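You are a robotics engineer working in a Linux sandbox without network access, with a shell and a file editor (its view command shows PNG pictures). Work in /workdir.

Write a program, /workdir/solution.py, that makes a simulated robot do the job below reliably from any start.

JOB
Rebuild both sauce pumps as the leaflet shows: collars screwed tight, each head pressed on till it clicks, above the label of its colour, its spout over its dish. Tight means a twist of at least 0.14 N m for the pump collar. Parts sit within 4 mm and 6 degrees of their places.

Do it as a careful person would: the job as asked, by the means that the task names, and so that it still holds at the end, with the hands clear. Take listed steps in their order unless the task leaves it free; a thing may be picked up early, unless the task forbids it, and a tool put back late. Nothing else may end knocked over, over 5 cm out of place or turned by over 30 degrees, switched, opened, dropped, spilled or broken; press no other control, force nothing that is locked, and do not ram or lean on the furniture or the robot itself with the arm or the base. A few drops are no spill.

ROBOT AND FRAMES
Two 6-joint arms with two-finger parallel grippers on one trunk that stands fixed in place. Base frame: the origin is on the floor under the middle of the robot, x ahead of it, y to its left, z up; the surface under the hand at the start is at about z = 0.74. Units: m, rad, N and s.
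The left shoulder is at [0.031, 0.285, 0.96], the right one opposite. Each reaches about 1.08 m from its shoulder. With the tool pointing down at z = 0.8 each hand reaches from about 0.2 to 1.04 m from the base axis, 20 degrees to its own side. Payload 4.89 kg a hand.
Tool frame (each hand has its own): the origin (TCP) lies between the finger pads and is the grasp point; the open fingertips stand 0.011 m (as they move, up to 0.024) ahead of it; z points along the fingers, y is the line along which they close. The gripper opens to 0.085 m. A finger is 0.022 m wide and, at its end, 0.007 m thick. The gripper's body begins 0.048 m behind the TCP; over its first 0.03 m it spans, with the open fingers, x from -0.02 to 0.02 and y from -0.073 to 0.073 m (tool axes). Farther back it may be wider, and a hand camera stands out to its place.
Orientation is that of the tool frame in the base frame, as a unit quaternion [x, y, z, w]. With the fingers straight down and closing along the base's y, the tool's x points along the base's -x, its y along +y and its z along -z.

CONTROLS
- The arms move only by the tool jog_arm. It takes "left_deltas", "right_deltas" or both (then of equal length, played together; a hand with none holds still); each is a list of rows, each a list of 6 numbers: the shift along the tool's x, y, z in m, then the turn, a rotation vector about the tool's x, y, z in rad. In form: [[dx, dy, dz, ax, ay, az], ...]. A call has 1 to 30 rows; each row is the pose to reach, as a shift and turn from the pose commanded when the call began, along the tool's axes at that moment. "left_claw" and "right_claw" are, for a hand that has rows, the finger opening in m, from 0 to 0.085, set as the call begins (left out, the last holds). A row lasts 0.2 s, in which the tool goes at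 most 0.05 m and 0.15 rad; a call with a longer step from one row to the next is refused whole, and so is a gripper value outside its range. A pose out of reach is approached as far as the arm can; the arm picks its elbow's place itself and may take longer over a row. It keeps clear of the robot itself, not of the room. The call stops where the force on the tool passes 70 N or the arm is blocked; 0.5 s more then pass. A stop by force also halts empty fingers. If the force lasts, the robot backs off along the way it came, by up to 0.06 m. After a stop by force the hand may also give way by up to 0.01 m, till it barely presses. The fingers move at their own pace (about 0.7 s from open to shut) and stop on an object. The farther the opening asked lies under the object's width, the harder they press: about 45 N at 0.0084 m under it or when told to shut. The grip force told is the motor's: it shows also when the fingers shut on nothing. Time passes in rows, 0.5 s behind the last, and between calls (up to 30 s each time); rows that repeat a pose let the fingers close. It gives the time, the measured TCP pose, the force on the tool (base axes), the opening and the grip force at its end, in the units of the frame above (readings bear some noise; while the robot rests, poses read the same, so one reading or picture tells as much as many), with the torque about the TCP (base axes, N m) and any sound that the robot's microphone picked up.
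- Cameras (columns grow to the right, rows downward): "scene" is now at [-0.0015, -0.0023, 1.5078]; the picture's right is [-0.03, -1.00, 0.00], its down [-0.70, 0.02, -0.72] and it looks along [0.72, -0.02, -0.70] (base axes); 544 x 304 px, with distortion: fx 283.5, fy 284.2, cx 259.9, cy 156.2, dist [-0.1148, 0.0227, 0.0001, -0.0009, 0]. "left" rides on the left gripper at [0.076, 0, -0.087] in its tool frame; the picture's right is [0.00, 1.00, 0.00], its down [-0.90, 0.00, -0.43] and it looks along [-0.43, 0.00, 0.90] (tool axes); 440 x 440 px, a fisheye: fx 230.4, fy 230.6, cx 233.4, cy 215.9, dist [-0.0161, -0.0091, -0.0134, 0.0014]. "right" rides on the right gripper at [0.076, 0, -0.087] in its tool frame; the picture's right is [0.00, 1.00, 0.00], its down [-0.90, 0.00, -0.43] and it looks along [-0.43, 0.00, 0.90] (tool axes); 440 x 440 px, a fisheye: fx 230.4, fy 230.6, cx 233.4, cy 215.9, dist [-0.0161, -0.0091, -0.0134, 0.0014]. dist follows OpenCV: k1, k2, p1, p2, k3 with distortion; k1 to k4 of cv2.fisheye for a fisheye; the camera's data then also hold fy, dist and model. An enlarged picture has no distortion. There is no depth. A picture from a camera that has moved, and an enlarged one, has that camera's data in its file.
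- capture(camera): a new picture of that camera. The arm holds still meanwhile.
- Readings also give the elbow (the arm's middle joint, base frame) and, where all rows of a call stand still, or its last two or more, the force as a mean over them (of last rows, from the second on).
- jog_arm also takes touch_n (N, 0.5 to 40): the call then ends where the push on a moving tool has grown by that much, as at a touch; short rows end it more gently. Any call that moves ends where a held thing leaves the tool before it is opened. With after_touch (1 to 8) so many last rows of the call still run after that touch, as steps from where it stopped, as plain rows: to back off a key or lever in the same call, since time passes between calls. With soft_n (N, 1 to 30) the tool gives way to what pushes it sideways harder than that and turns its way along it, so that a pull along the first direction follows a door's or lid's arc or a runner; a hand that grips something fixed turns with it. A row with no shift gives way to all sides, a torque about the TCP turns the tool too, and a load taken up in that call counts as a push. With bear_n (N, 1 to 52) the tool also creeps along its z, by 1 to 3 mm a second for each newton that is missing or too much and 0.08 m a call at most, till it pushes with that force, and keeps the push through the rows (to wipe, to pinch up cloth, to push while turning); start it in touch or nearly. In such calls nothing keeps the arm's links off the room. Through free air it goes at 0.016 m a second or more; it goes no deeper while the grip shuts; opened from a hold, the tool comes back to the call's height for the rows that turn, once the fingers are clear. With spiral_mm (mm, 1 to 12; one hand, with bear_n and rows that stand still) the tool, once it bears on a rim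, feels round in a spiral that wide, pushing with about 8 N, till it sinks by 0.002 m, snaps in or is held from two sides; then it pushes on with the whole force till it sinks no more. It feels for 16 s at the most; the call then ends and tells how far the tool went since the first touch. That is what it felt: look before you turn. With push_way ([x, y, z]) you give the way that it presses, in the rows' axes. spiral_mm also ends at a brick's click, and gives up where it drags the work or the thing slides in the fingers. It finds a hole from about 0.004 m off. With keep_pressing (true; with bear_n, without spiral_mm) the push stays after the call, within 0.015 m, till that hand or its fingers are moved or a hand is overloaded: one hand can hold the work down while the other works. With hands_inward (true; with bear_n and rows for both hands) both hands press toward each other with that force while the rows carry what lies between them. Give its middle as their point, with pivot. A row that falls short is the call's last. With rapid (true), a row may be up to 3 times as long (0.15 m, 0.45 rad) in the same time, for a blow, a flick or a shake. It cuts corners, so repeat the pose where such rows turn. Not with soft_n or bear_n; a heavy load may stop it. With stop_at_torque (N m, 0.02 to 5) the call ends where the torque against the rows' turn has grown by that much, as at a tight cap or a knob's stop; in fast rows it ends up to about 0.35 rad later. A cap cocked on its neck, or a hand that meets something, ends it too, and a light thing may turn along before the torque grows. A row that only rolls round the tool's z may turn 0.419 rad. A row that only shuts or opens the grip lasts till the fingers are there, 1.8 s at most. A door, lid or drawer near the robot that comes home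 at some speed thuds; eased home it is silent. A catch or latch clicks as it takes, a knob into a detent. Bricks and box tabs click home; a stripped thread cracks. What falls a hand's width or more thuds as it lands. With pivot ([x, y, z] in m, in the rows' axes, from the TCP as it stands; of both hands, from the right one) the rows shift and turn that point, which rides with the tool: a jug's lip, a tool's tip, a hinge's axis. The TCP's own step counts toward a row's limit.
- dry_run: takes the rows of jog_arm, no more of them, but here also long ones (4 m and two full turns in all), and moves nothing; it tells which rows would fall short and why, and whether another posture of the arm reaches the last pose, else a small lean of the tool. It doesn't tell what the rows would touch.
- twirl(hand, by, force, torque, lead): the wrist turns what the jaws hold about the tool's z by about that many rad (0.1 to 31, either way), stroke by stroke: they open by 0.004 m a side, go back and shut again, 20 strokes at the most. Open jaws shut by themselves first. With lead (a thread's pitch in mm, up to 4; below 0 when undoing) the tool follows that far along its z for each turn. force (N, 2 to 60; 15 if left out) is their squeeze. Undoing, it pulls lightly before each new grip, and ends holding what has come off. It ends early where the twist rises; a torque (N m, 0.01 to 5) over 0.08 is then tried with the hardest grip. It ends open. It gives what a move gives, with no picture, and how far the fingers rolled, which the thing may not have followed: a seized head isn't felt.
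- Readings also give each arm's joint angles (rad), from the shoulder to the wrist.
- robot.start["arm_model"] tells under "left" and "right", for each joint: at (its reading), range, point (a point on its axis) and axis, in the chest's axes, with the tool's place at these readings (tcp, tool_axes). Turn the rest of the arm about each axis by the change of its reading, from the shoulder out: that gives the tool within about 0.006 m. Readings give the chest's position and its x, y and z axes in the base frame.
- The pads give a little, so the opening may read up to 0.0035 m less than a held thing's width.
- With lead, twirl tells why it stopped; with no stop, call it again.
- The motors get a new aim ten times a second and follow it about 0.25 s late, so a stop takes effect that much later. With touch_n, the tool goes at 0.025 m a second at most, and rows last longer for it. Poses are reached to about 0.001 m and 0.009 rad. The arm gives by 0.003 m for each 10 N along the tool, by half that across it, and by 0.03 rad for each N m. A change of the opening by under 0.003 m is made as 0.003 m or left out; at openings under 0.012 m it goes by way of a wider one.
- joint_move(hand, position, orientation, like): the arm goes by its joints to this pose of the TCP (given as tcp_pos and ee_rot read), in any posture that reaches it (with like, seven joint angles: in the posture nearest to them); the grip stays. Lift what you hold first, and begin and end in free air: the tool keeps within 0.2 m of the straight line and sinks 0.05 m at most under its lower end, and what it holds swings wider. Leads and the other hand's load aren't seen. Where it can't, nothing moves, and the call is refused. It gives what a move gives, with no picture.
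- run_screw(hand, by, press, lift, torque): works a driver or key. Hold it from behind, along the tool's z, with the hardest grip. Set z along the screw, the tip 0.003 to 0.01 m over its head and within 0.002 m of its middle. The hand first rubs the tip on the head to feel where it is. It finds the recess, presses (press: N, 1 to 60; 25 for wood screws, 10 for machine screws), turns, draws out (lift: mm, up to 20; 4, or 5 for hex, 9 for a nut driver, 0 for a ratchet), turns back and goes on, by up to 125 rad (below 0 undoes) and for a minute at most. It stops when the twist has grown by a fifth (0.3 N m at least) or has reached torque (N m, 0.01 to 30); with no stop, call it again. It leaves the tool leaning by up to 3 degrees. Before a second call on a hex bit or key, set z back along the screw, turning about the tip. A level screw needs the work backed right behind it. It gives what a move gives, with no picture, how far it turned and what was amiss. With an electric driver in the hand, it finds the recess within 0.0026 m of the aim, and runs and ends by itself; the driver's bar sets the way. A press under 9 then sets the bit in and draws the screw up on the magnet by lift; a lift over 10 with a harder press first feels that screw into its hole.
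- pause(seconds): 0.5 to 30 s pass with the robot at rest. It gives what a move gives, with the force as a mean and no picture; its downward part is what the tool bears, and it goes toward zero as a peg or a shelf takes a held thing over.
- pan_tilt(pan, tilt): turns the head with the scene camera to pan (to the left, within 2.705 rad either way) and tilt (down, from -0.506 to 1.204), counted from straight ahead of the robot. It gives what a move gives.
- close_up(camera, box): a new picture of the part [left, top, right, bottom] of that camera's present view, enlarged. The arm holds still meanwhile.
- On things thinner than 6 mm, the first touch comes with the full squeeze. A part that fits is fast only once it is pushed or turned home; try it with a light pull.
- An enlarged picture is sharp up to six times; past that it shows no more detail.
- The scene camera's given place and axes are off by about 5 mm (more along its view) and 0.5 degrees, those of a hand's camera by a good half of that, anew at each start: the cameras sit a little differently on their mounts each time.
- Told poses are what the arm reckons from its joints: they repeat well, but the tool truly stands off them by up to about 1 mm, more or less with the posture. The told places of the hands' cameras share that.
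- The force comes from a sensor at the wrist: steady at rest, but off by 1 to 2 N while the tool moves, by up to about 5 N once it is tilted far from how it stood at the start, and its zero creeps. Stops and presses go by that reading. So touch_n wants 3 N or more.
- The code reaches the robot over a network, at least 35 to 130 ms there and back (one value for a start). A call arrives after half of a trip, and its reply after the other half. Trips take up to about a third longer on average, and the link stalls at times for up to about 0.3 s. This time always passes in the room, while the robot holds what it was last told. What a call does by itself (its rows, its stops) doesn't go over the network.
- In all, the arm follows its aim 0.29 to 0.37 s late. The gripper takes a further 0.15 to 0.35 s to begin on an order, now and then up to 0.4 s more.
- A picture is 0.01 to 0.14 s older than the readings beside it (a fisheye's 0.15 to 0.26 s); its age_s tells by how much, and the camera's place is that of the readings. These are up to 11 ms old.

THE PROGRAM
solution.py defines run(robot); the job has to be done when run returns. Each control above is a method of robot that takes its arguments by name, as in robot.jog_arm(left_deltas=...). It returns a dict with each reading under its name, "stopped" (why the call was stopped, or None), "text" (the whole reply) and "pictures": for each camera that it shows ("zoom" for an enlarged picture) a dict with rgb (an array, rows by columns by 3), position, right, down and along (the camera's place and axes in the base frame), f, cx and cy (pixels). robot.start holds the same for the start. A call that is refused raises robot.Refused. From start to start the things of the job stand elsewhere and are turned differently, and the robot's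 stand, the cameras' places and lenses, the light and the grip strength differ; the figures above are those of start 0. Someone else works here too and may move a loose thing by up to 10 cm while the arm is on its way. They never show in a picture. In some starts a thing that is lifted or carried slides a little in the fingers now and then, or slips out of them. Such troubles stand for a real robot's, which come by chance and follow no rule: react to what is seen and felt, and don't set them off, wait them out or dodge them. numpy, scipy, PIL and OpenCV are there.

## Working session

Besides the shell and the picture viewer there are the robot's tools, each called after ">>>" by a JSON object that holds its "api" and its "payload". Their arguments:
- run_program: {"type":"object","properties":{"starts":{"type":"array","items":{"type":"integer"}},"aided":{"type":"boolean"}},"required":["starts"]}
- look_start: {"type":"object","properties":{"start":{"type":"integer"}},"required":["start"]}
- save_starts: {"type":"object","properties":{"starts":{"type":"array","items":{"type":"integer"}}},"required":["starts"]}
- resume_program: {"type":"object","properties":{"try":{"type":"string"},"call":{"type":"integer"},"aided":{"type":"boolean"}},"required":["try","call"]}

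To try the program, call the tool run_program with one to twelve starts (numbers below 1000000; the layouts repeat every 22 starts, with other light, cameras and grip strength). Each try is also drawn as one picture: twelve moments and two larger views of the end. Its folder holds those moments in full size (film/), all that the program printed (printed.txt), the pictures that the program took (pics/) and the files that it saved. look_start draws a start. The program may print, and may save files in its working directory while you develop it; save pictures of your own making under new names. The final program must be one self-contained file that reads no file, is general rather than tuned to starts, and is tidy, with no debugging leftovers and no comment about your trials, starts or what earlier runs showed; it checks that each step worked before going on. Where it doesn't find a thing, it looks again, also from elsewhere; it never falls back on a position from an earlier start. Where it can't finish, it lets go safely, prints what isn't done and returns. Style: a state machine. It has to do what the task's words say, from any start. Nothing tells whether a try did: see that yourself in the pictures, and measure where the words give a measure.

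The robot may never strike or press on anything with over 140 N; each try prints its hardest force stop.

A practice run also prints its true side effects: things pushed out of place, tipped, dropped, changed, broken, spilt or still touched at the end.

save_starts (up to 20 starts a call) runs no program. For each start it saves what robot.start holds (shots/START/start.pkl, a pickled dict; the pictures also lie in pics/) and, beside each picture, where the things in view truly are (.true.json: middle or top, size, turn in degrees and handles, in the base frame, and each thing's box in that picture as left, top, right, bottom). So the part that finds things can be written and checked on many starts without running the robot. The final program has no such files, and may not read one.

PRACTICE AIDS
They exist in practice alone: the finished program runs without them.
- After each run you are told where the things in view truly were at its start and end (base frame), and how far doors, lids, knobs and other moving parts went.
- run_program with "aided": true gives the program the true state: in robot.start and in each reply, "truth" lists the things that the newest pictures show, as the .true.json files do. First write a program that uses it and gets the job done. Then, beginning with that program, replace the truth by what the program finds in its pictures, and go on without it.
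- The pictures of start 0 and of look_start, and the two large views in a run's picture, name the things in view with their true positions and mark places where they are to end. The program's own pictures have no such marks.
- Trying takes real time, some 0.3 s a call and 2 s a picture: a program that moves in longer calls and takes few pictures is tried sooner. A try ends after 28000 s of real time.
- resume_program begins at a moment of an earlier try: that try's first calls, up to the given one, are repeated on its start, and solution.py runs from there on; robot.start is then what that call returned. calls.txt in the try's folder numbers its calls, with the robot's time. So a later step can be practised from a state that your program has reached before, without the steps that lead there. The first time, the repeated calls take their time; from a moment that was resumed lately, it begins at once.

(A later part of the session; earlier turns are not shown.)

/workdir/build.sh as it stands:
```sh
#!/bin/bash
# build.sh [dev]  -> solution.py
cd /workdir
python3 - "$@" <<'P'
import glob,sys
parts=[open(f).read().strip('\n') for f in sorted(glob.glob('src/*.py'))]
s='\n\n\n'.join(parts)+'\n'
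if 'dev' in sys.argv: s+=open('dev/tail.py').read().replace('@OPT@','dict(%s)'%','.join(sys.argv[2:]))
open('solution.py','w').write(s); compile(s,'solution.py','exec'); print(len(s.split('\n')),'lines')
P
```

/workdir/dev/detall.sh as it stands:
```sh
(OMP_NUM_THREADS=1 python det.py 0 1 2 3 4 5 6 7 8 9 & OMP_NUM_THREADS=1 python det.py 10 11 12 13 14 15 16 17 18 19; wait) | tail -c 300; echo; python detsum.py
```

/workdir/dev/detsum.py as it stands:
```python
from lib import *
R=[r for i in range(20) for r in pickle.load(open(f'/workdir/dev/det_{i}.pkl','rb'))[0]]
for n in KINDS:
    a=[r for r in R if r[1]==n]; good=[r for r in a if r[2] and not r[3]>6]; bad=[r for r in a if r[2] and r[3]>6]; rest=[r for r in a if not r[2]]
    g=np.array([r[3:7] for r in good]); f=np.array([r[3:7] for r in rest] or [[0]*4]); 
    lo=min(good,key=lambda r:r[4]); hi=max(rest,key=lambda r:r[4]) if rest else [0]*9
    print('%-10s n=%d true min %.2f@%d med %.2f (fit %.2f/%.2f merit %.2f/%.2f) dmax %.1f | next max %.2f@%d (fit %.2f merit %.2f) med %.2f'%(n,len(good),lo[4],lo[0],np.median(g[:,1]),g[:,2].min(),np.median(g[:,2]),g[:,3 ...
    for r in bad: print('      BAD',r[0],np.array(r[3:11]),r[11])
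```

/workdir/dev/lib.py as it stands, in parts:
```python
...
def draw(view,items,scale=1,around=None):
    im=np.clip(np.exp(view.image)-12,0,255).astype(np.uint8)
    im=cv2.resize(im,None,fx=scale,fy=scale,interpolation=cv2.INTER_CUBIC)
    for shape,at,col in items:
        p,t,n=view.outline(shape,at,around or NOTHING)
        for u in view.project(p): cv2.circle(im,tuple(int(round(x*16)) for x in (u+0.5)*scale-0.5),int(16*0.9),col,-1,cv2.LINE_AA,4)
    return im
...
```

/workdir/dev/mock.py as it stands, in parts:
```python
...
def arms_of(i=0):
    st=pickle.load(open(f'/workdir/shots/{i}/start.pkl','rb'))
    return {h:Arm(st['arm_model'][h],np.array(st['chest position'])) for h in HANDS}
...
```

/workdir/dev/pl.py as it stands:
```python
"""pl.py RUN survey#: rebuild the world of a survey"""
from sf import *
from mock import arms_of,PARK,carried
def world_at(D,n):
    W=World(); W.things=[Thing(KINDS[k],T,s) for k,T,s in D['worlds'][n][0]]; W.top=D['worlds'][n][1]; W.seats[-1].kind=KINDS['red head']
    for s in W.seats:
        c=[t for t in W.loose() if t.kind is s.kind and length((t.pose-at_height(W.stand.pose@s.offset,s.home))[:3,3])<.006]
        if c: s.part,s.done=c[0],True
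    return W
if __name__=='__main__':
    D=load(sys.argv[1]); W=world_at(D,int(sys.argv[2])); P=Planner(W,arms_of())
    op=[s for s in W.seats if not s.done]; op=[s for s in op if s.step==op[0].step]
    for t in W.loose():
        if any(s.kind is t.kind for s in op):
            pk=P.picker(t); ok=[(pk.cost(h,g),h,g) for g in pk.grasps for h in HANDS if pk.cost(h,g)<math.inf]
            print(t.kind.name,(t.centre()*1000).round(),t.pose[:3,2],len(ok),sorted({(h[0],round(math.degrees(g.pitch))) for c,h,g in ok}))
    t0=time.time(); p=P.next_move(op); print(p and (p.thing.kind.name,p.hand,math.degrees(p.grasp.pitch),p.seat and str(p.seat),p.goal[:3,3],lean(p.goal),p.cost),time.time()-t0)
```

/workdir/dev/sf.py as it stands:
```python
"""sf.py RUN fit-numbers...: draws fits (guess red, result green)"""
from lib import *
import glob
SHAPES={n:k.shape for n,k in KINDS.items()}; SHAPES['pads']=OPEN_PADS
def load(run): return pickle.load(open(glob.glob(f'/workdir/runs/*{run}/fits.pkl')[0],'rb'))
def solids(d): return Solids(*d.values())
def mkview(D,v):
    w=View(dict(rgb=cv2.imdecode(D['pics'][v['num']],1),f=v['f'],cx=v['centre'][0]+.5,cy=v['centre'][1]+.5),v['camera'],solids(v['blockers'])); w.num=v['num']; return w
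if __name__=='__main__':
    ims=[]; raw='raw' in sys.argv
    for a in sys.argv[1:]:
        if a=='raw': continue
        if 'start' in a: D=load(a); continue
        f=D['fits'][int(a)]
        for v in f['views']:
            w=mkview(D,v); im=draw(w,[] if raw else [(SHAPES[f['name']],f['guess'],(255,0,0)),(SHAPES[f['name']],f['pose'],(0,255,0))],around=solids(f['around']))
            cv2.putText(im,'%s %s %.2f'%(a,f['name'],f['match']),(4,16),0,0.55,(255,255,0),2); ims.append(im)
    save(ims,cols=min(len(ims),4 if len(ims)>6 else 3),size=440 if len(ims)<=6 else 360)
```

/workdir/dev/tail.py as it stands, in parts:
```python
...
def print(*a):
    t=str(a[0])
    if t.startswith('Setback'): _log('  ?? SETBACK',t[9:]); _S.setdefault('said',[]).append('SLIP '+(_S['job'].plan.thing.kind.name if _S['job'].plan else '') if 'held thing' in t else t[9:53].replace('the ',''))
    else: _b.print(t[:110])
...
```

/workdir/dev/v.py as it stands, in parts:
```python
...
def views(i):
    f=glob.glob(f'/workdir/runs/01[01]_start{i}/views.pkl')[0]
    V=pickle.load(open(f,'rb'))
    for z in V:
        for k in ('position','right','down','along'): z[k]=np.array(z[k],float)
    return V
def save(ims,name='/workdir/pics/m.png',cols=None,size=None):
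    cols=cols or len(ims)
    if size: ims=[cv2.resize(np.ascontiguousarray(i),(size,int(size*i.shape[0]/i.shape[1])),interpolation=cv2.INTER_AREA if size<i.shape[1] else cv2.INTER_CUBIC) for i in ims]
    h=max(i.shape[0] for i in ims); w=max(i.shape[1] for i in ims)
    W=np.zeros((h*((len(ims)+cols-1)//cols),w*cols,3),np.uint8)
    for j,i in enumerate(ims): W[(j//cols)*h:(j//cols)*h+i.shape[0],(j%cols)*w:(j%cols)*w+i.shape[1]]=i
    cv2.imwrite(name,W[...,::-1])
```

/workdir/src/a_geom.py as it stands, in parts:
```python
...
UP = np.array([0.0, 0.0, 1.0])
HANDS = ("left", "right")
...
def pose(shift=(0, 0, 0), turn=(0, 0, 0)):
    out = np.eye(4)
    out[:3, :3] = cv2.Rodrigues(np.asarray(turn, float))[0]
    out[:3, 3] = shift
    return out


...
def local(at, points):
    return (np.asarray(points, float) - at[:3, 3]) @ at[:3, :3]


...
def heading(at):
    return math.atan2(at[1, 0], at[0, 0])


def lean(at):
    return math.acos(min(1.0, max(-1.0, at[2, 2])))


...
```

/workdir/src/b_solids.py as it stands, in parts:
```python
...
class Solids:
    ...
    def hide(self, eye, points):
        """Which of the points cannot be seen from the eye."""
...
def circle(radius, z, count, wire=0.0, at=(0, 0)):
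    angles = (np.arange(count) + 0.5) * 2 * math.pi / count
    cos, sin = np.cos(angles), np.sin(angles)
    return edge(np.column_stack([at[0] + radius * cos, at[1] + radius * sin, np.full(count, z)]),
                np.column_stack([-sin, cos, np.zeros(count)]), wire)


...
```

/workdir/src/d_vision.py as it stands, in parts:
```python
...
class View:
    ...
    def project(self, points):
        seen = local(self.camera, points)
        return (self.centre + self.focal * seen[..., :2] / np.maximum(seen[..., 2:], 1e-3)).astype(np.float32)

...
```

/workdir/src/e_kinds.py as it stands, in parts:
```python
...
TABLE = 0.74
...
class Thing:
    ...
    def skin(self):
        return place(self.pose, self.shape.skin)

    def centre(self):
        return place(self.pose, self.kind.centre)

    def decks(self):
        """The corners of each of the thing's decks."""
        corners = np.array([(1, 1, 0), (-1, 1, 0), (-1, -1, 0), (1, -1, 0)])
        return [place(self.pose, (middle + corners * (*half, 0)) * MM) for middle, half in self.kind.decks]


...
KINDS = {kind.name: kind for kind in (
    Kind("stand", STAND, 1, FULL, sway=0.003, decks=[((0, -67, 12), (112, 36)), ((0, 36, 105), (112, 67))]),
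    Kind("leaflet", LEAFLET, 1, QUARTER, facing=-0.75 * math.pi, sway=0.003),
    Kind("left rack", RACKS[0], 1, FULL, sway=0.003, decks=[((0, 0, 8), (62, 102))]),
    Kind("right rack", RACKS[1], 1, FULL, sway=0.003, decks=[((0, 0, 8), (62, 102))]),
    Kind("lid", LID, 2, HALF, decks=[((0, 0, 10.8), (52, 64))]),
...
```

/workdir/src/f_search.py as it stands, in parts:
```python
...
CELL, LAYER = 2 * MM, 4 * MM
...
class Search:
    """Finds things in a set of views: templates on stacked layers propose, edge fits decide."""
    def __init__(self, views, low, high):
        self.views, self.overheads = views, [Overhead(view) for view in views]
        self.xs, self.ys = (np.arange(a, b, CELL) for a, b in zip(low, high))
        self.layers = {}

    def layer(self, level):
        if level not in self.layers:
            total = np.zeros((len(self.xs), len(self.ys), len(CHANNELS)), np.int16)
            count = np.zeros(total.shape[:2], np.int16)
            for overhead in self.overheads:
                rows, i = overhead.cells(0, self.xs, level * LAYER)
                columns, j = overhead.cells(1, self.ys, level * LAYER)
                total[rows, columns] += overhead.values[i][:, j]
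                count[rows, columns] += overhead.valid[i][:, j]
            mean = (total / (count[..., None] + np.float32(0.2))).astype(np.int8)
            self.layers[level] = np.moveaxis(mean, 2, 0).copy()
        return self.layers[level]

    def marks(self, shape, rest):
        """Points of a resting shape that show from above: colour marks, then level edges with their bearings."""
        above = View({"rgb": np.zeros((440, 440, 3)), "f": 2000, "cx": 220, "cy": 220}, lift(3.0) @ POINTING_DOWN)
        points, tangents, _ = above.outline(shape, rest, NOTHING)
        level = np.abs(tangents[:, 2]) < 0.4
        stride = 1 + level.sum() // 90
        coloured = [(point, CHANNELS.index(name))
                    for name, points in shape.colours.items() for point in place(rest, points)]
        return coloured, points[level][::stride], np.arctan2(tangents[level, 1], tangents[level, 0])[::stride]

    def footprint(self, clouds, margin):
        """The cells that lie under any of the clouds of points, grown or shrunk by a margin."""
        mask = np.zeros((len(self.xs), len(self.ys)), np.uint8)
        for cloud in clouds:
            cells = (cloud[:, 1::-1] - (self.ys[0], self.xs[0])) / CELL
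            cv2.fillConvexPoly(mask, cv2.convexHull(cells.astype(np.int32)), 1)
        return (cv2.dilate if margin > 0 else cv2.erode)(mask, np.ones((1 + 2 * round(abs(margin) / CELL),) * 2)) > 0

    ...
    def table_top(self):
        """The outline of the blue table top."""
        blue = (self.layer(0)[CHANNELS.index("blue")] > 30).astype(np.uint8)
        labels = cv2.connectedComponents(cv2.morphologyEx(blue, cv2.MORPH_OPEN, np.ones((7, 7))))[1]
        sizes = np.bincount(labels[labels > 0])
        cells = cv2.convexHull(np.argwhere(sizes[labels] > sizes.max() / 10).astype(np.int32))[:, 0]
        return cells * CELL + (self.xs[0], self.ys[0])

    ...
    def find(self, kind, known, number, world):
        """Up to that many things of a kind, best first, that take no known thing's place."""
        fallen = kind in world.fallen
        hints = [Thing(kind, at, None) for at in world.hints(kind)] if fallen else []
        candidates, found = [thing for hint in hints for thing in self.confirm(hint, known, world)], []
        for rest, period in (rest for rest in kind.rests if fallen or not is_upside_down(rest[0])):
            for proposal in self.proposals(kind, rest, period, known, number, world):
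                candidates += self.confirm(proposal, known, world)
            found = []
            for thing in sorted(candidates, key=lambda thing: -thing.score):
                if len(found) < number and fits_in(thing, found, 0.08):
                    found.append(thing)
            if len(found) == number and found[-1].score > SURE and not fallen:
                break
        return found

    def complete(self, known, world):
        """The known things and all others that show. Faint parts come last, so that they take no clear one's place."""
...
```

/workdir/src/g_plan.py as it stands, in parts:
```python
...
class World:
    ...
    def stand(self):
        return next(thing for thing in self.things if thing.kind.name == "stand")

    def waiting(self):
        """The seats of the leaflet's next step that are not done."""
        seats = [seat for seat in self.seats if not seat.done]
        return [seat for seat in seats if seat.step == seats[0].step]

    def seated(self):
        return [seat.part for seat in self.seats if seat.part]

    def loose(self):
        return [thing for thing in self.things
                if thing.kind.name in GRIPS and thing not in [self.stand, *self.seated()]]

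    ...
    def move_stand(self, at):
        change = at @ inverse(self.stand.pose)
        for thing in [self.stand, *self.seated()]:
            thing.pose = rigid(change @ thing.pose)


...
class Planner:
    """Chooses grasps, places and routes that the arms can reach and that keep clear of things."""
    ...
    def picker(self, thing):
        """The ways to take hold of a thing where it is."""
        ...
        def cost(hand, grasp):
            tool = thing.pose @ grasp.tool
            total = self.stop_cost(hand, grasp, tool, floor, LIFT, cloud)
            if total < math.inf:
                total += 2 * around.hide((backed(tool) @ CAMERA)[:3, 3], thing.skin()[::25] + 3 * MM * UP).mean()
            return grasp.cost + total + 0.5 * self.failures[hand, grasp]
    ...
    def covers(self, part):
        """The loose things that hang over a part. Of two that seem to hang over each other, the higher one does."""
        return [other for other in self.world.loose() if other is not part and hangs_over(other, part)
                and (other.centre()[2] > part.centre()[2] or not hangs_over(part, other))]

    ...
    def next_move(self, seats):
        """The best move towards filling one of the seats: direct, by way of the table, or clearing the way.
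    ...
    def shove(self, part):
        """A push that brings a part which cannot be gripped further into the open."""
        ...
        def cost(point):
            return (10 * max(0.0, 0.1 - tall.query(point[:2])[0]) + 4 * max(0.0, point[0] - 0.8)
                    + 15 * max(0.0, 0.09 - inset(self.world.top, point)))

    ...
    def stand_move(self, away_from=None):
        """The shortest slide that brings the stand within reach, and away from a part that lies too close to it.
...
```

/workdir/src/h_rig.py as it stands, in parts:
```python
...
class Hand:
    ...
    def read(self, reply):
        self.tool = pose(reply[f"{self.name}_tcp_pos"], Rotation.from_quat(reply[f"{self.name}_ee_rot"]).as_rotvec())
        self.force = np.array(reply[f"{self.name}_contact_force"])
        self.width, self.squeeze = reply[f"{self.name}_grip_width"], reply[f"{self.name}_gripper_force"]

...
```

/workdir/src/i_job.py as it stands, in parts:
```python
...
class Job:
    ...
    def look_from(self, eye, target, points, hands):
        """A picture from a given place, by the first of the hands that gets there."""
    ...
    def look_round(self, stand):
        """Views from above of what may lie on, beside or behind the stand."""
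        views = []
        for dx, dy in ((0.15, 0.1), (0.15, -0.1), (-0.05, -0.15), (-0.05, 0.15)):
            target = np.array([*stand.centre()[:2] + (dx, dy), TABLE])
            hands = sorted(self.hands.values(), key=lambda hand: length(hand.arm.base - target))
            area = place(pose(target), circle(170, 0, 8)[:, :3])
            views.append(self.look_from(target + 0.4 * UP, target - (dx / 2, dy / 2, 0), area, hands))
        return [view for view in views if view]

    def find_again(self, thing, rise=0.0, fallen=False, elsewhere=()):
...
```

```bash
cd /workdir/dev && cat > behind.py <<'P'
from sf import *
from pl import world_at
D=load('033_start87'); P=np.array([.980,.103,.749]); ims=[]
for n in (3,4,5):
    W=world_at(D,n); sol=W.stand.solids()
    for v in D['surveys'][n]:
        w=mkview(D,v)
        if w.covers(P[None])[0]:
            hid=sol.hide(w.eye,P[None]+(0,0,.01))[0]; print(n,v['num'],w.eye,'hidden' if hid else 'SHOWN')
            if not hid:
                im=draw(w,[]); u=w.project(P[None])[0]; cv2.circle(im,tuple(int(x) for x in u),40,(255,0,0),1); cv2.putText(im,'%d %d'%(n,v['num']),(4,16),0,0.55,(255,255,0),2); ims.append(im)
    print(len(D['surveys'][n]), W.stand.pose[:3,3], math.degrees(heading(W.stand.pose)), local(W.stand.pose,P))
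save(ims[:6],cols=3,size=440)
P
OMP_NUM_THREADS=1 python behind.py
```

```text
3 376 [0.78 0.04 1.12] hidden
3 379 [0.78 0.22 1.12] hidden
3 389 [1.   0.27 1.14] SHOWN
3 391 [0.8  0.02 1.14] SHOWN
19 [0.85 0.17 0.74] -99.96614153964393 [0.04 0.14 0.01]
4 425 [0.79 0.03 1.12] hidden
4 428 [0.79 0.21 1.12] hidden
4 438 [1.   0.27 1.14] SHOWN
4 440 [0.8  0.02 1.14] SHOWN
19 [0.85 0.17 0.74] -100.01055276783751 [0.04 0.14 0.01]
5 465 [0.74 0.09 1.12] hidden
5 468 [0.74 0.27 1.12] hidden
5 475 [ 0.74 -0.07  1.12] hidden
5 478 [1.   0.27 1.14] SHOWN
5 480 [0.8  0.02 1.14] SHOWN
19 [0.85 0.17 0.74] -99.88124254291937 [0.04 0.14 0.01]
```

View /workdir/pics/m.png

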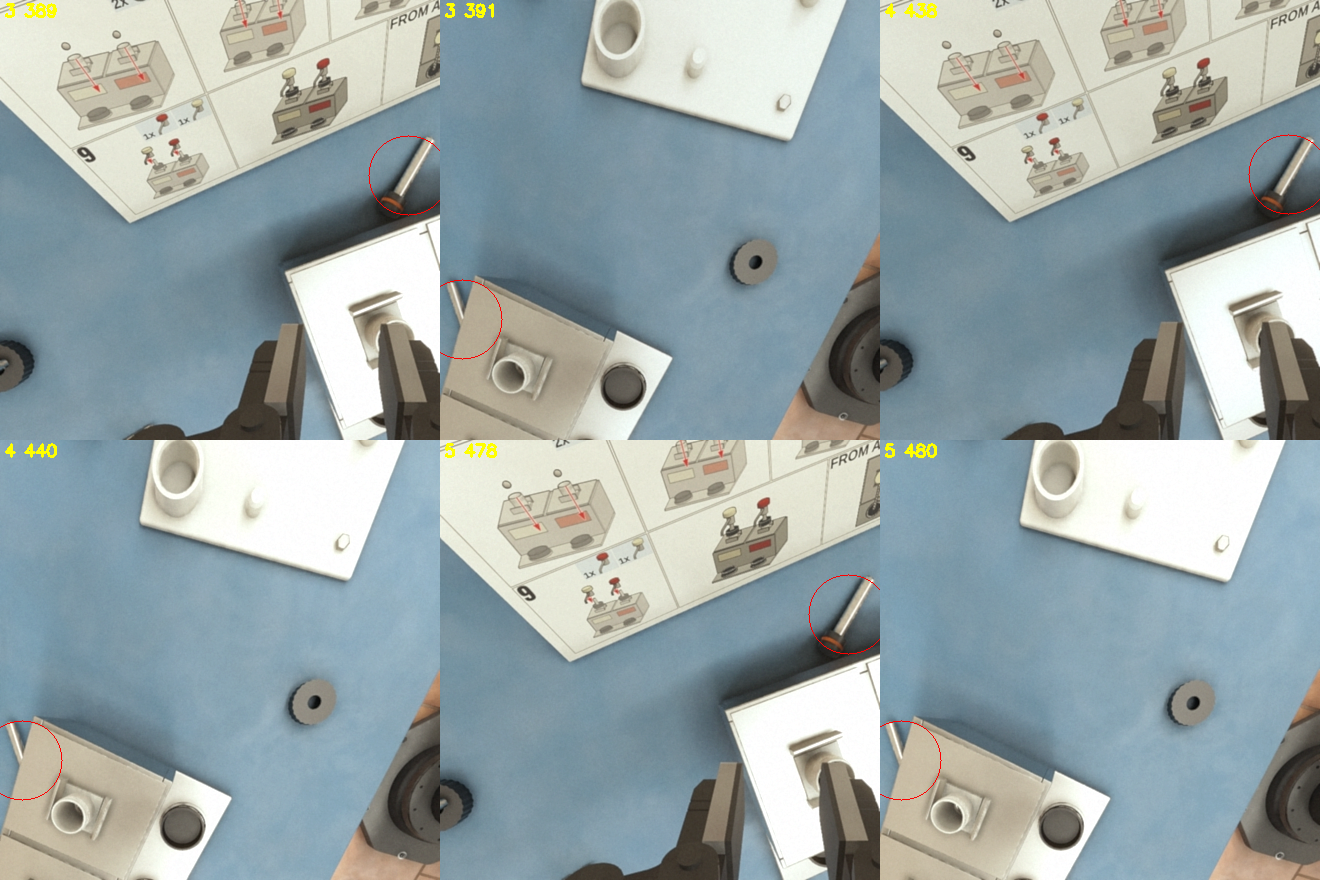

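```bash
cd /workdir && cp -r src bak/src13 && python3 - <<'P'
p='src/f_search.py'; s=open(p).read()
s=s.replace('''        self.layers = {}

    def layer(self, level):''','''        self.layers, self.roofs = {}, []

    def layer(self, level):''')
s=s.replace('''                total[rows, columns] += overhead.values[i][:, j]
                count[rows, columns] += overhead.valid[i][:, j]
''','''                shown = ~self.shadow(overhead.eye, TABLE + level * LAYER)[rows, columns]
                total[rows, columns] += overhead.values[i][:, j] * shown[..., None]
                count[rows, columns] += overhead.valid[i][:, j] * shown
''')
s=s.replace('''    def marks(self, shape, rest):''','''    def shadow(self, eye, height):
        """The cells at a height that the stand hides from an eye."""
        return self.footprint([np.vstack([roof, eye + (roof - eye) * (eye[2] - height) / (eye[2] - roof[0, 2])])
                               for roof in self.roofs if roof[0, 2] > height + 2 * LAYER], 0.0)

    def marks(self, shape, rest):''')
s=s.replace('''        fallen = kind in world.fallen
        hints = [Thing(kind, at, None)''','''        fallen, roofs = kind in world.fallen, [thing.decks()[-1] for thing in known if thing.kind.name == "stand"]
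        if len(roofs) != len(self.roofs):
            self.layers, self.roofs = {}, roofs
        hints = [Thing(kind, at, None)''')
open(p,'w').write(s)
P
cat dev/srch.py; cat > dev/behind2.py <<'P'
from sf import *
from pl import world_at
D=load('033_start87')
for n in map(int,sys.argv[1:]):
    W=world_at(D,n); V=[mkview(D,v) for v in D['surveys'][n]]; t0=time.time()
    S=Search(V,(0.5,-0.78),(1.3,0.78)); W.top=S.table_top(); W.fallen.add(KINDS['piston'])
    W.things=[t for t in W.things if not(t.kind.name=='piston' and t.score<.3)]
    K=S.complete([W.stand,*W.seated()],W)
    print(n,'%.0fs'%(time.time()-t0),[(t.kind.name,(t.centre()*1000).round().tolist(),round(t.score,2)) for t in K if t not in W.seated()])
P
cd dev; (OMP_NUM_THREADS=1 python behind2.py 3 4 5 6 & OMP_NUM_THREADS=1 python behind2.py 7 8 9 10; wait)
```

```text
"""srch.py RUN survey# kinds...: redo a survey offline with these kinds fallen"""
from sf import *
TN={'dish':'drip dish','lid':'pump lid','barrel':'pump barrel','ball':'valve ball','spring':'pump spring','piston':'pump piston','collar':'pump collar','red head':'red pump head','cream head':'cream pump head'}
TC={'dish':(0,0,8.5),'lid':(0,0,13),'barrel':(0,0,61),'ball':(0,0,8),'spring':(0,0,25),'piston':(0,0,44.5),'collar':(0,0,8.5),'red head':(0,-42,23),'cream head':(0,-42,23)}
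D=load(sys.argv[1]); n=int(sys.argv[2]); V=[mkview(D,v) for v in D['surveys'][n]]
S=Search(V,(0.5,-0.78),(1.3,0.78)); W=World(); W.top=S.table_top(); old=[Thing(KINDS[k],T,s) for k,T,s in D['worlds'][n][0]]
for name in sys.argv[3:]:
    k=KINDS[name]; W.things=[t for t in old if t.kind is not k]; W.fallen={k}; t0=time.time()
    known=[t for t in W.things if list(KINDS).index(t.kind.name)<list(KINDS).index(name) or t.pose[2,3]>.755]
    for s in W.seats: s.done=True
    F=S.find(k,known,k.number+2,W)
    print(name,'%.0fs'%(time.time()-t0),'; '.join('%s lean %.0f %.2f'%((place(f.pose,np.array(TC[name])*MM)*1000).round(),math.degrees(lean(f.pose)),f.score) for f in F))
    print('   true',[((np.array(t['centre'])*1000).round(),t.get('tilt')) for t in D['truths'][n] if t['name']==TN[name]])
3 11s [('stand', [848.0, 170.0, 792.0], np.float64(0.61)), ('leaflet', [1152.0, 142.0, 873.0], 0.77), ('left rack', [792.0, 504.0, 757.0], 0.4), ('right rack', [792.0, -205.0, 756.0], 0.48), ('red head', [974.0, -261.0, 757.0], 0.61), ('cream head', [1009.0, 566.0, 764.0], 0.63), ('collar', [681.0, -38.0, 748.0], np.float64(0.65)), ('collar', [1011.0, 514.0, 748.0], np.float64(0.64)), ('piston', [980.0, 104.0, 750.0], np.float64(0.44)), ('piston', [604.0, 316.0, 784.0], 0.43)]
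4 10s [('stand', [848.0, 170.0, 792.0], np.float64(0.61)), ('leaflet', [1152.0, 141.0, 873.0], 0.77), ('left rack', [792.0, 504.0, 757.0], 0.42), ('right rack', [792.0, -204.0, 757.0], 0.47), ('red head', [974.0, -260.0, 758.0], 0.6), ('cream head', [1010.0, 566.0, 763.0], 0.59), ('collar', [681.0, -37.0, 749.0], np.float64(0.65)), ('collar', [1011.0, 514.0, 748.0], np.float64(0.64)), ('piston', [979.0, 105.0, 751.0], np.float64(0.44))]
5 10s [('stand', [848.0, 170.0, 792.0], np.float64(0.61)), ('leaflet', [1151.0, 142.0, 872.0], 0.49), ('left rack', [791.0, 504.0, 757.0], 0.47), ('right rack', [792.0, -205.0, 756.0], 0.47), ('red head', [974.0, -260.0, 757.0], 0.61), ('cream head', [1010.0, 565.0, 763.0], 0.59), ('collar', [682.0, -37.0, 748.0], np.float64(0.69)), ('collar', [1011.0, 514.0, 749.0], np.float64(0.62)), ('piston', [976.0, 114.0, 750.0], np.float64(0.36))]
6 11s [('stand', [848.0, 170.0, 793.0], np.float64(0.61)), ('leaflet', [1152.0, 142.0, 873.0], 0.77), ('left rack', [792.0, 504.0, 756.0], 0.43), ('right rack', [792.0, -204.0, 756.0], 0.47), ('red head', [974.0, -261.0, 758.0], 0.62), ('cream head', [1009.0, 565.0, 764.0], 0.57), ('collar', [682.0, -37.0, 748.0], np.float64(0.62)), ('collar', [1011.0, 513.0, 749.0], np.float64(0.56)), ('piston', [975.0, 113.0, 749.0], np.float64(0.37))]
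7 11s [('stand', [848.0, 170.0, 793.0], np.float64(0.61)), ('leaflet', [1153.0, 141.0, 873.0], 0.79), ('left rack', [792.0, 504.0, 756.0], 0.44), ('right rack', [792.0, -205.0, 756.0], 0.49), ('red head', [973.0, -260.0, 757.0], 0.61), ('cream head', [1010.0, 566.0, 763.0], 0.6), ('collar', [682.0, -37.0, 748.0], np.float64(0.68)), ('collar', [1011.0, 514.0, 749.0], np.float64(0.64)), ('piston', [980.0, 104.0, 748.0], np.float64(0.42))]
8 10s [('stand', [848.0, 170.0, 793.0], np.float64(0.61)), ('leaflet', [1151.0, 146.0, 872.0], 0.48), ('left rack', [792.0, 504.0, 757.0], 0.47), ('right rack', [792.0, -204.0, 756.0], 0.47), ('red head', [975.0, -259.0, 757.0], 0.61), ('cream head', [1011.0, 566.0, 764.0], 0.58), ('collar', [681.0, -36.0, 749.0], np.float64(0.62)), ('collar', [1011.0, 513.0, 749.0], np.float64(0.61)), ('piston', [981.0, 105.0, 751.0], np.float64(0.42))]
9 10s [('stand', [848.0, 170.0, 792.0], np.float64(0.61)), ('leaflet', [1153.0, 141.0, 872.0], 0.79), ('left rack', [792.0, 504.0, 757.0], 0.46), ('right rack', [792.0, -205.0, 756.0], 0.47), ('red head', [974.0, -260.0, 757.0], 0.63), ('cream head', [640.0, 15.0, 763.0], 0.67), ('collar', [667.0, 160.0, 748.0], np.float64(0.64)), ('collar', [682.0, -37.0, 749.0], np.float64(0.64)), ('piston', [979.0, 103.0, 749.0], np.float64(0.38))]
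10 11s [('stand', [848.0, 170.0, 792.0], np.float64(0.61)), ('leaflet', [1152.0, 141.0, 873.0], 0.8), ('left rack', [792.0, 504.0, 757.0], 0.45), ('right rack', [792.0, -205.0, 757.0], 0.48), ('red head', [770.0, -4.0, 757.0], 0.56), ('cream head', [639.0, 15.0, 763.0], 0.62), ('collar', [667.0, 160.0, 748.0], np.float64(0.66)), ('collar', [682.0, -37.0, 749.0], np.float64(0.65)), ('piston', [976.0, 110.0, 750.0], np.float64(0.37))]
```

```bash
cd /workdir/dev && OMP_NUM_THREADS=1 python detsum.py > /tmp/det_before.txt; bash detall.sh > /tmp/det_after.txt; cat /tmp/det_before.txt; echo; cat /tmp/det_after.txt
```

```text
stand      n=20 true min 0.45@10 med 0.54 (fit 0.00/0.00 merit 0.00/0.00) dmax 2.7 | next max 0.26@10 (fit 0.00 merit 0.00) med 0.24
leaflet    n=20 true min 0.33@16 med 0.69 (fit 0.00/0.00 merit 0.00/0.00) dmax 0.0 | next max 0.27@8 (fit 0.00 merit 0.00) med 0.27
left rack  n=20 true min 0.41@10 med 0.46 (fit 0.00/0.00 merit 0.00/0.00) dmax 0.0 | next max 0.34@12 (fit 0.00 merit 0.00) med 0.32
right rack n=20 true min 0.38@8 med 0.46 (fit 0.00/0.00 merit 0.00/0.00) dmax 0.0 | next max 0.24@6 (fit 0.00 merit 0.00) med 0.18
lid        n=40 true min 0.56@17 med 0.65 (fit 0.00/0.00 merit 0.00/0.00) dmax 2.6 | next max 0.35@15 (fit 0.00 merit 0.00) med 0.30
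red head   n=20 true min 0.50@13 med 0.57 (fit 0.00/0.00 merit 0.00/0.00) dmax 2.1 | next max 0.30@0 (fit 0.00 merit 0.00) med 0.26
barrel     n=40 true min 0.42@12 med 0.54 (fit 0.00/0.00 merit 0.00/0.00) dmax 2.1 | next max 0.37@18 (fit 0.00 merit 0.00) med 0.35
cream head n=20 true min 0.44@17 med 0.57 (fit 0.00/0.00 merit 0.00/0.00) dmax 5.5 | next max 0.40@0 (fit 0.00 merit 0.00) med 0.35
dish       n=40 true min 0.48@6 med 0.57 (fit 0.00/0.00 merit 0.00/0.00) dmax 2.5 | next max 0.43@14 (fit 0.00 merit 0.00) med 0.40
collar     n=40 true min 0.47@11 med 0.66 (fit 0.00/0.00 merit 0.00/0.00) dmax 1.9 | next max 0.19@9 (fit 0.00 merit 0.00) med 0.12
piston     n=40 true min 0.42@17 med 0.50 (fit 0.00/0.00 merit 0.00/0.00) dmax 3.2 | next max 0.29@15 (fit 0.00 merit 0.00) med 0.24
spring     n=40 true min 0.41@7 med 0.47 (fit 0.00/0.00 merit 0.00/0.00) dmax 2.9 | next max 0.32@4 (fit 0.00 merit 0.00) med 0.26
ball       n=40 true min 0.35@3 med 0.49 (fit 0.00/0.00 merit 0.00/0.00) dmax 5.3 | next max 0.33@5 (fit 0.00 merit 0.00) med 0.23

4; 11 time 17.5 24; 1 time 20.8 24; 2 time 16.7 24; 12 time 17.4 24; 13 time 17.3 24; 3 time 17.8 24; 14 time 17.0 24; 4 time 19.3 24; 15 time 17.0 24; 5 time 19.3 24; 16 time 18.9 24; 6 time 18.1 24; 17 time 18.7 24; 7 time 17.1 24; 18 time 19.2 24; 8 time 18.7 24; 19 time 17.6 24; 9 time 19.3 24; 
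stand      n=20 true min 0.45@10 med 0.54 (fit 0.00/0.00 merit 0.00/0.00) dmax 2.7 | next max 0.26@10 (fit 0.00 merit 0.00) med 0.24
leaflet    n=20 true min 0.37@16 med 0.69 (fit 0.00/0.00 merit 0.00/0.00) dmax 0.0 | next max 0.27@8 (fit 0.00 merit 0.00) med 0.27
left rack  n=20 true min 0.41@10 med 0.46 (fit 0.00/0.00 merit 0.00/0.00) dmax 0.0 | next max 0.34@12 (fit 0.00 merit 0.00) med 0.32
right rack n=20 true min 0.38@8 med 0.46 (fit 0.00/0.00 merit 0.00/0.00) dmax 0.0 | next max 0.23@6 (fit 0.00 merit 0.00) med 0.18
lid        n=40 true min 0.56@17 med 0.65 (fit 0.00/0.00 merit 0.00/0.00) dmax 2.6 | next max 0.35@15 (fit 0.00 merit 0.00) med 0.30
red head   n=20 true min 0.50@13 med 0.57 (fit 0.00/0.00 merit 0.00/0.00) dmax 2.1 | next max 0.36@8 (fit 0.00 merit 0.00) med 0.29
barrel     n=40 true min 0.42@12 med 0.54 (fit 0.00/0.00 merit 0.00/0.00) dmax 2.1 | next max 0.37@18 (fit 0.00 merit 0.00) med 0.35
cream head n=20 true min 0.44@17 med 0.57 (fit 0.00/0.00 merit 0.00/0.00) dmax 5.5 | next max 0.40@0 (fit 0.00 merit 0.00) med 0.36
dish       n=40 true min 0.48@6 med 0.57 (fit 0.00/0.00 merit 0.00/0.00) dmax 2.5 | next max 0.43@14 (fit 0.00 merit 0.00) med 0.40
collar     n=40 true min 0.47@11 med 0.66 (fit 0.00/0.00 merit 0.00/0.00) dmax 1.9 | next max 0.19@9 (fit 0.00 merit 0.00) med 0.12
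piston     n=40 true min 0.42@17 med 0.50 (fit 0.00/0.00 merit 0.00/0.00) dmax 3.2 | next max 0.28@19 (fit 0.00 merit 0.00) med 0.23
spring     n=40 true min 0.41@7 med 0.47 (fit 0.00/0.00 merit 0.00/0.00) dmax 2.9 | next max 0.32@4 (fit 0.00 merit 0.00) med 0.25
ball       n=40 true min 0.35@3 med 0.49 (fit 0.00/0.00 merit 0.00/0.00) dmax 5.3 | next max 0.33@5 (fit 0.00 merit 0.00) med 0.23
```

```bash
cd /workdir/dev && cat mock.py | head -60; cat > behind3.py <<'P'
from sf import *
from pl import world_at
from mock import arms_of
import types
D=load('033_start87'); n=4
W=world_at(D,n); V=[mkview(D,v) for v in D['surveys'][n]]
S=Search(V,(0.5,-0.78),(1.3,0.78)); W.top=S.table_top(); W.fallen.add(KINDS['piston'])
W.things=[t for t in W.things if not(t.kind.name=='piston' and t.score<.3)]
W.things=S.complete([W.stand,*W.seated()],W)
P=Planner(W,arms_of()); op=W.waiting(); print([str(s) for s in op]); t=[t for t in W.loose() if t.kind.name=='piston'][0]
t0=time.time(); pk=P.picker(t); ok=[(pk.cost(h,g),h,g) for g in pk.grasps for h in HANDS if pk.cost(h,g)<math.inf]; print(len(ok),time.time()-t0)
p=P.next_move(op); print('next',p and (p.thing.kind.name,p.hand,math.degrees(p.grasp.pitch),p.seat and str(p.seat),p.goal[:3,3],lean(p.goal),p.cost),time.time()-t0)
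p=P.stand_move(t); print('stand',p and (p.thing.kind.name,p.hand,math.degrees(p.grasp.pitch),p.goal[:3,3]-p.thing.pose[:3,3]),time.time()-t0)
if p and p.thing is W.stand:
    W.move_stand(p.goal); p=P.next_move(op); print('next',p and (p.thing.kind.name,p.hand,math.degrees(p.grasp.pitch),p.seat and str(p.seat),p.goal[:3,3],lean(p.goal),p.cost),time.time()-t0)
P
OMP_NUM_THREADS=1 python behind3.py
```

```text
from lib import *
def arms_of(i=0):
    st=pickle.load(open(f'/workdir/shots/{i}/start.pkl','rb'))
    return {h:Arm(st['arm_model'][h],np.array(st['chest position'])) for h in HANDS}
def world_of(i):
    K=pickle.load(open(f'/workdir/dev/det_{i}.pkl','rb'))[1]; w=World(); w.things=[Thing(KINDS[n],T,s) for n,T,s in K]
    c=(w.things[2].pose[:2,3]+w.things[3].pose[:2,3])/2
    w.seats[-1].kind=KINDS['red head']
    w.top=c+np.array([[-0.22,-0.65],[0.48,-0.65],[0.48,0.65],[-0.22,0.65]]); return w
PARK={h:pose((0.45,s*0.62,1.12))@POINTING_DOWN for h,s in (('left',1),('right',-1))}
STAT=[]
def carried(P,w,h,g,th,tool,hover):
    body=gripper(g.width)+CAMERA_BODY+th.shape.solids.moved(inverse(g.tool)); t0=time.time(); up=P.lift_off(h,tool,body,w.cloud(th))
    way=P.low_route(h,up,hover,body,w.cloud(th)); STAT.append(time.time()-t0)
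    return '' if way else '~' if P.route(h,up,hover,body,w.cloud(th)) else '!carry'
def simulate(w,arms):
    P=Planner(w,arms); out=[]; at=dict(PARK); last=None
    for step in range(45):
        open_=[s for s in w.seats if not s.part]
        if not open_: return out,True
        t0=time.time()
        p=P.stand_move() if not w.seated() and not P.works_at(w.stand.pose) else P.next_move([s for s in open_ if s.step==open_[0].step])
        dt=time.time()-t0
        if not p: out.append('NOPLAN:'+open_[0].kind.name+('' if P.works_at(w.stand.pose) else '(stand)')); return out,False
        h,g,th=p.hand,p.grasp,p.thing; tag=''
        if last and last!=h:
            if not P.route(last,at[last],PARK[last],gripper(.06)+CAMERA_BODY,w.cloud()): tag+='!park'
            at[last]=PARK[last]
        last=h; tool=th.pose@g.tool
        if not P.route(h,at[h],backed(tool),gripper(g.opening)+CAMERA_BODY,w.cloud()): tag+='!go'
        if th is w.stand:
            out.append('STAND%s%.0f/%.0f'%(h[0],*(p.goal[:2,3]-th.pose[:2,3])*1000)+'p%.0f'%math.degrees(g.pitch)+tag); w.move_stand(p.goal); at[h]=backed(p.goal@g.tool); continue
        hover=at_height(p.goal,p.seat.entry+0.012)@g.tool if p.seat else lift(.035)@p.goal@g.tool
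        tag+=carried(P,w,h,g,th,tool,hover)
        th.pose=p.goal; end=p.goal@g.tool
        if p.seat: p.seat.part=th; end=lift(let_go_height(p.seat,p.goal,end,g.width)-p.goal[2,3])@end
        at[h]=backed(end)
        out.append((th.kind.name[:4] if p.seat else '>'+th.kind.name[:4].upper())+h[0]+('%.0f'%math.degrees(g.pitch) if g.pitch else '')+tag+('(%.0fs)'%(time.time()-t0) if time.time()-t0>4 else ''))
    return out,False
if __name__=='__main__':
    arms=arms_of()
    for i in map(int,sys.argv[1:]):
        t0=time.time(); out,ok=simulate(world_of(i),arms); print(i,'OK' if ok else 'FAIL','%.0fs'%(time.time()-t0),' '.join(out),'low %.1f/%.1f'%(np.mean(STAT),max(STAT)),flush=True)
['piston of the right pump']
0 0.6637904644012451
next None 1.4808566570281982
stand ('stand', 'left', 0.0, array([-0.06,  0.01,  0.  ])) 3.1959331035614014
next None 3.924656629562378
```

```bash
cd /workdir/dev && cat > behind3.py <<'P'
from sf import *
from pl import world_at
from mock import arms_of
D=load('033_start87'); n=4
W=world_at(D,n); V=[mkview(D,v) for v in D['surveys'][n]]
S=Search(V,(0.5,-0.78),(1.3,0.78)); W.top=S.table_top(); W.fallen.add(KINDS['piston'])
W.things=[t for t in W.things if not(t.kind.name=='piston' and t.score<.3)]
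W.things=S.complete([W.stand,*W.seated()],W)
P=Planner(W,arms_of()); op=W.waiting(); t=[t for t in W.loose() if t.kind.name=='piston'][0]
print(t.pose)
for k in range(7):
    t0=time.time(); pk=P.picker(t); ok=[(pk.cost(h,g),h,g) for g in pk.grasps for h in HANDS if pk.cost(h,g)<math.inf]
    p=P.next_move(op); print(len(ok),'next',p and (p.thing.kind.name,p.hand,math.degrees(p.grasp.pitch),p.seat and str(p.seat),p.goal[:3,3],lean(p.goal),p.cost),time.time()-t0)
    if p:
        if p.seat: break
        p.thing.pose=p.goal; continue
    gap=W.stand.solids().gap(t.skin(),.12)
    p=P.stand_move(t) if gap<.12 else None; print('gap %.3f stand'%gap,p and (p.thing.kind.name,p.hand,math.degrees(p.grasp.pitch),p.goal[:3,3]-p.thing.pose[:3,3]),time.time()-t0)
    if p:
        if p.thing is W.stand: W.move_stand(p.goal)
        else: p.thing.pose=p.goal
        continue
    s=P.shove(t); print('shove',s and (s.hand,s.start[:3,3],s.end[:3,3]),time.time()-t0)
    if not s: break
    t.pose=pose((s.end-s.start)[:3,3])@t.pose
P
OMP_NUM_THREADS=1 python behind3.py
```

```text
[[-0.04  0.89  0.46  0.96]
 [ 0.09  0.46 -0.88  0.14]
 [-0.99  0.01 -0.1   0.76]
 [ 0.    0.    0.    1.  ]]
0 next None 1.4700736999511719
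gap 0.003 stand ('stand', 'left', 0.0, array([-0.06,  0.01,  0.  ])) 3.246737003326416
0 next None 1.0485734939575195
gap 0.064 stand ('stand', 'left', 0.0, array([-0.06,  0.01,  0.  ])) 3.0884368419647217
4 next ('piston', 'left', -108.8619810748564, None, array([ 0.82, -0.04,  0.75]), 1.6722879174776013, np.float64(4.642075992840252)) 2.210116147994995
81 next ('piston', 'left', -40.10704565915762, None, array([ 0.77, -0.  ,  0.74]), 0.0, np.float64(2.67701368388356)) 2.6471214294433594
1816 next ('piston', 'left', 0.0, 'piston of the right pump', array([0.75, 0.13, 0.83]), 0.0019024181934564793, np.float64(0.012604490031214407)) 35.59470748901367
```

```bash
cd /workdir && python3 - <<'P'
p='src/i_job.py'; s=open(p).read()
old='''            views.append(self.look_from(target + 0.4 * UP, target - (dx / 2, dy / 2, 0), area, hands))
        return [view for view in views if view]
'''
new='''            aim = target - (dx / 2, dy / 2, 0)
            views.append(self.look_from(target + 0.4 * UP, aim, area, hands)
                         or self.look_from(target + 0.3 * UP, aim, area, hands))
        return [view for view in views if view]
'''
assert old in s; s=s.replace(old,new); open(p,'w').write(s)
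P
./build.sh dev flange=0.3 high=0.021; awk 'length>120' src/*.py
```

```text
2414 lines
```

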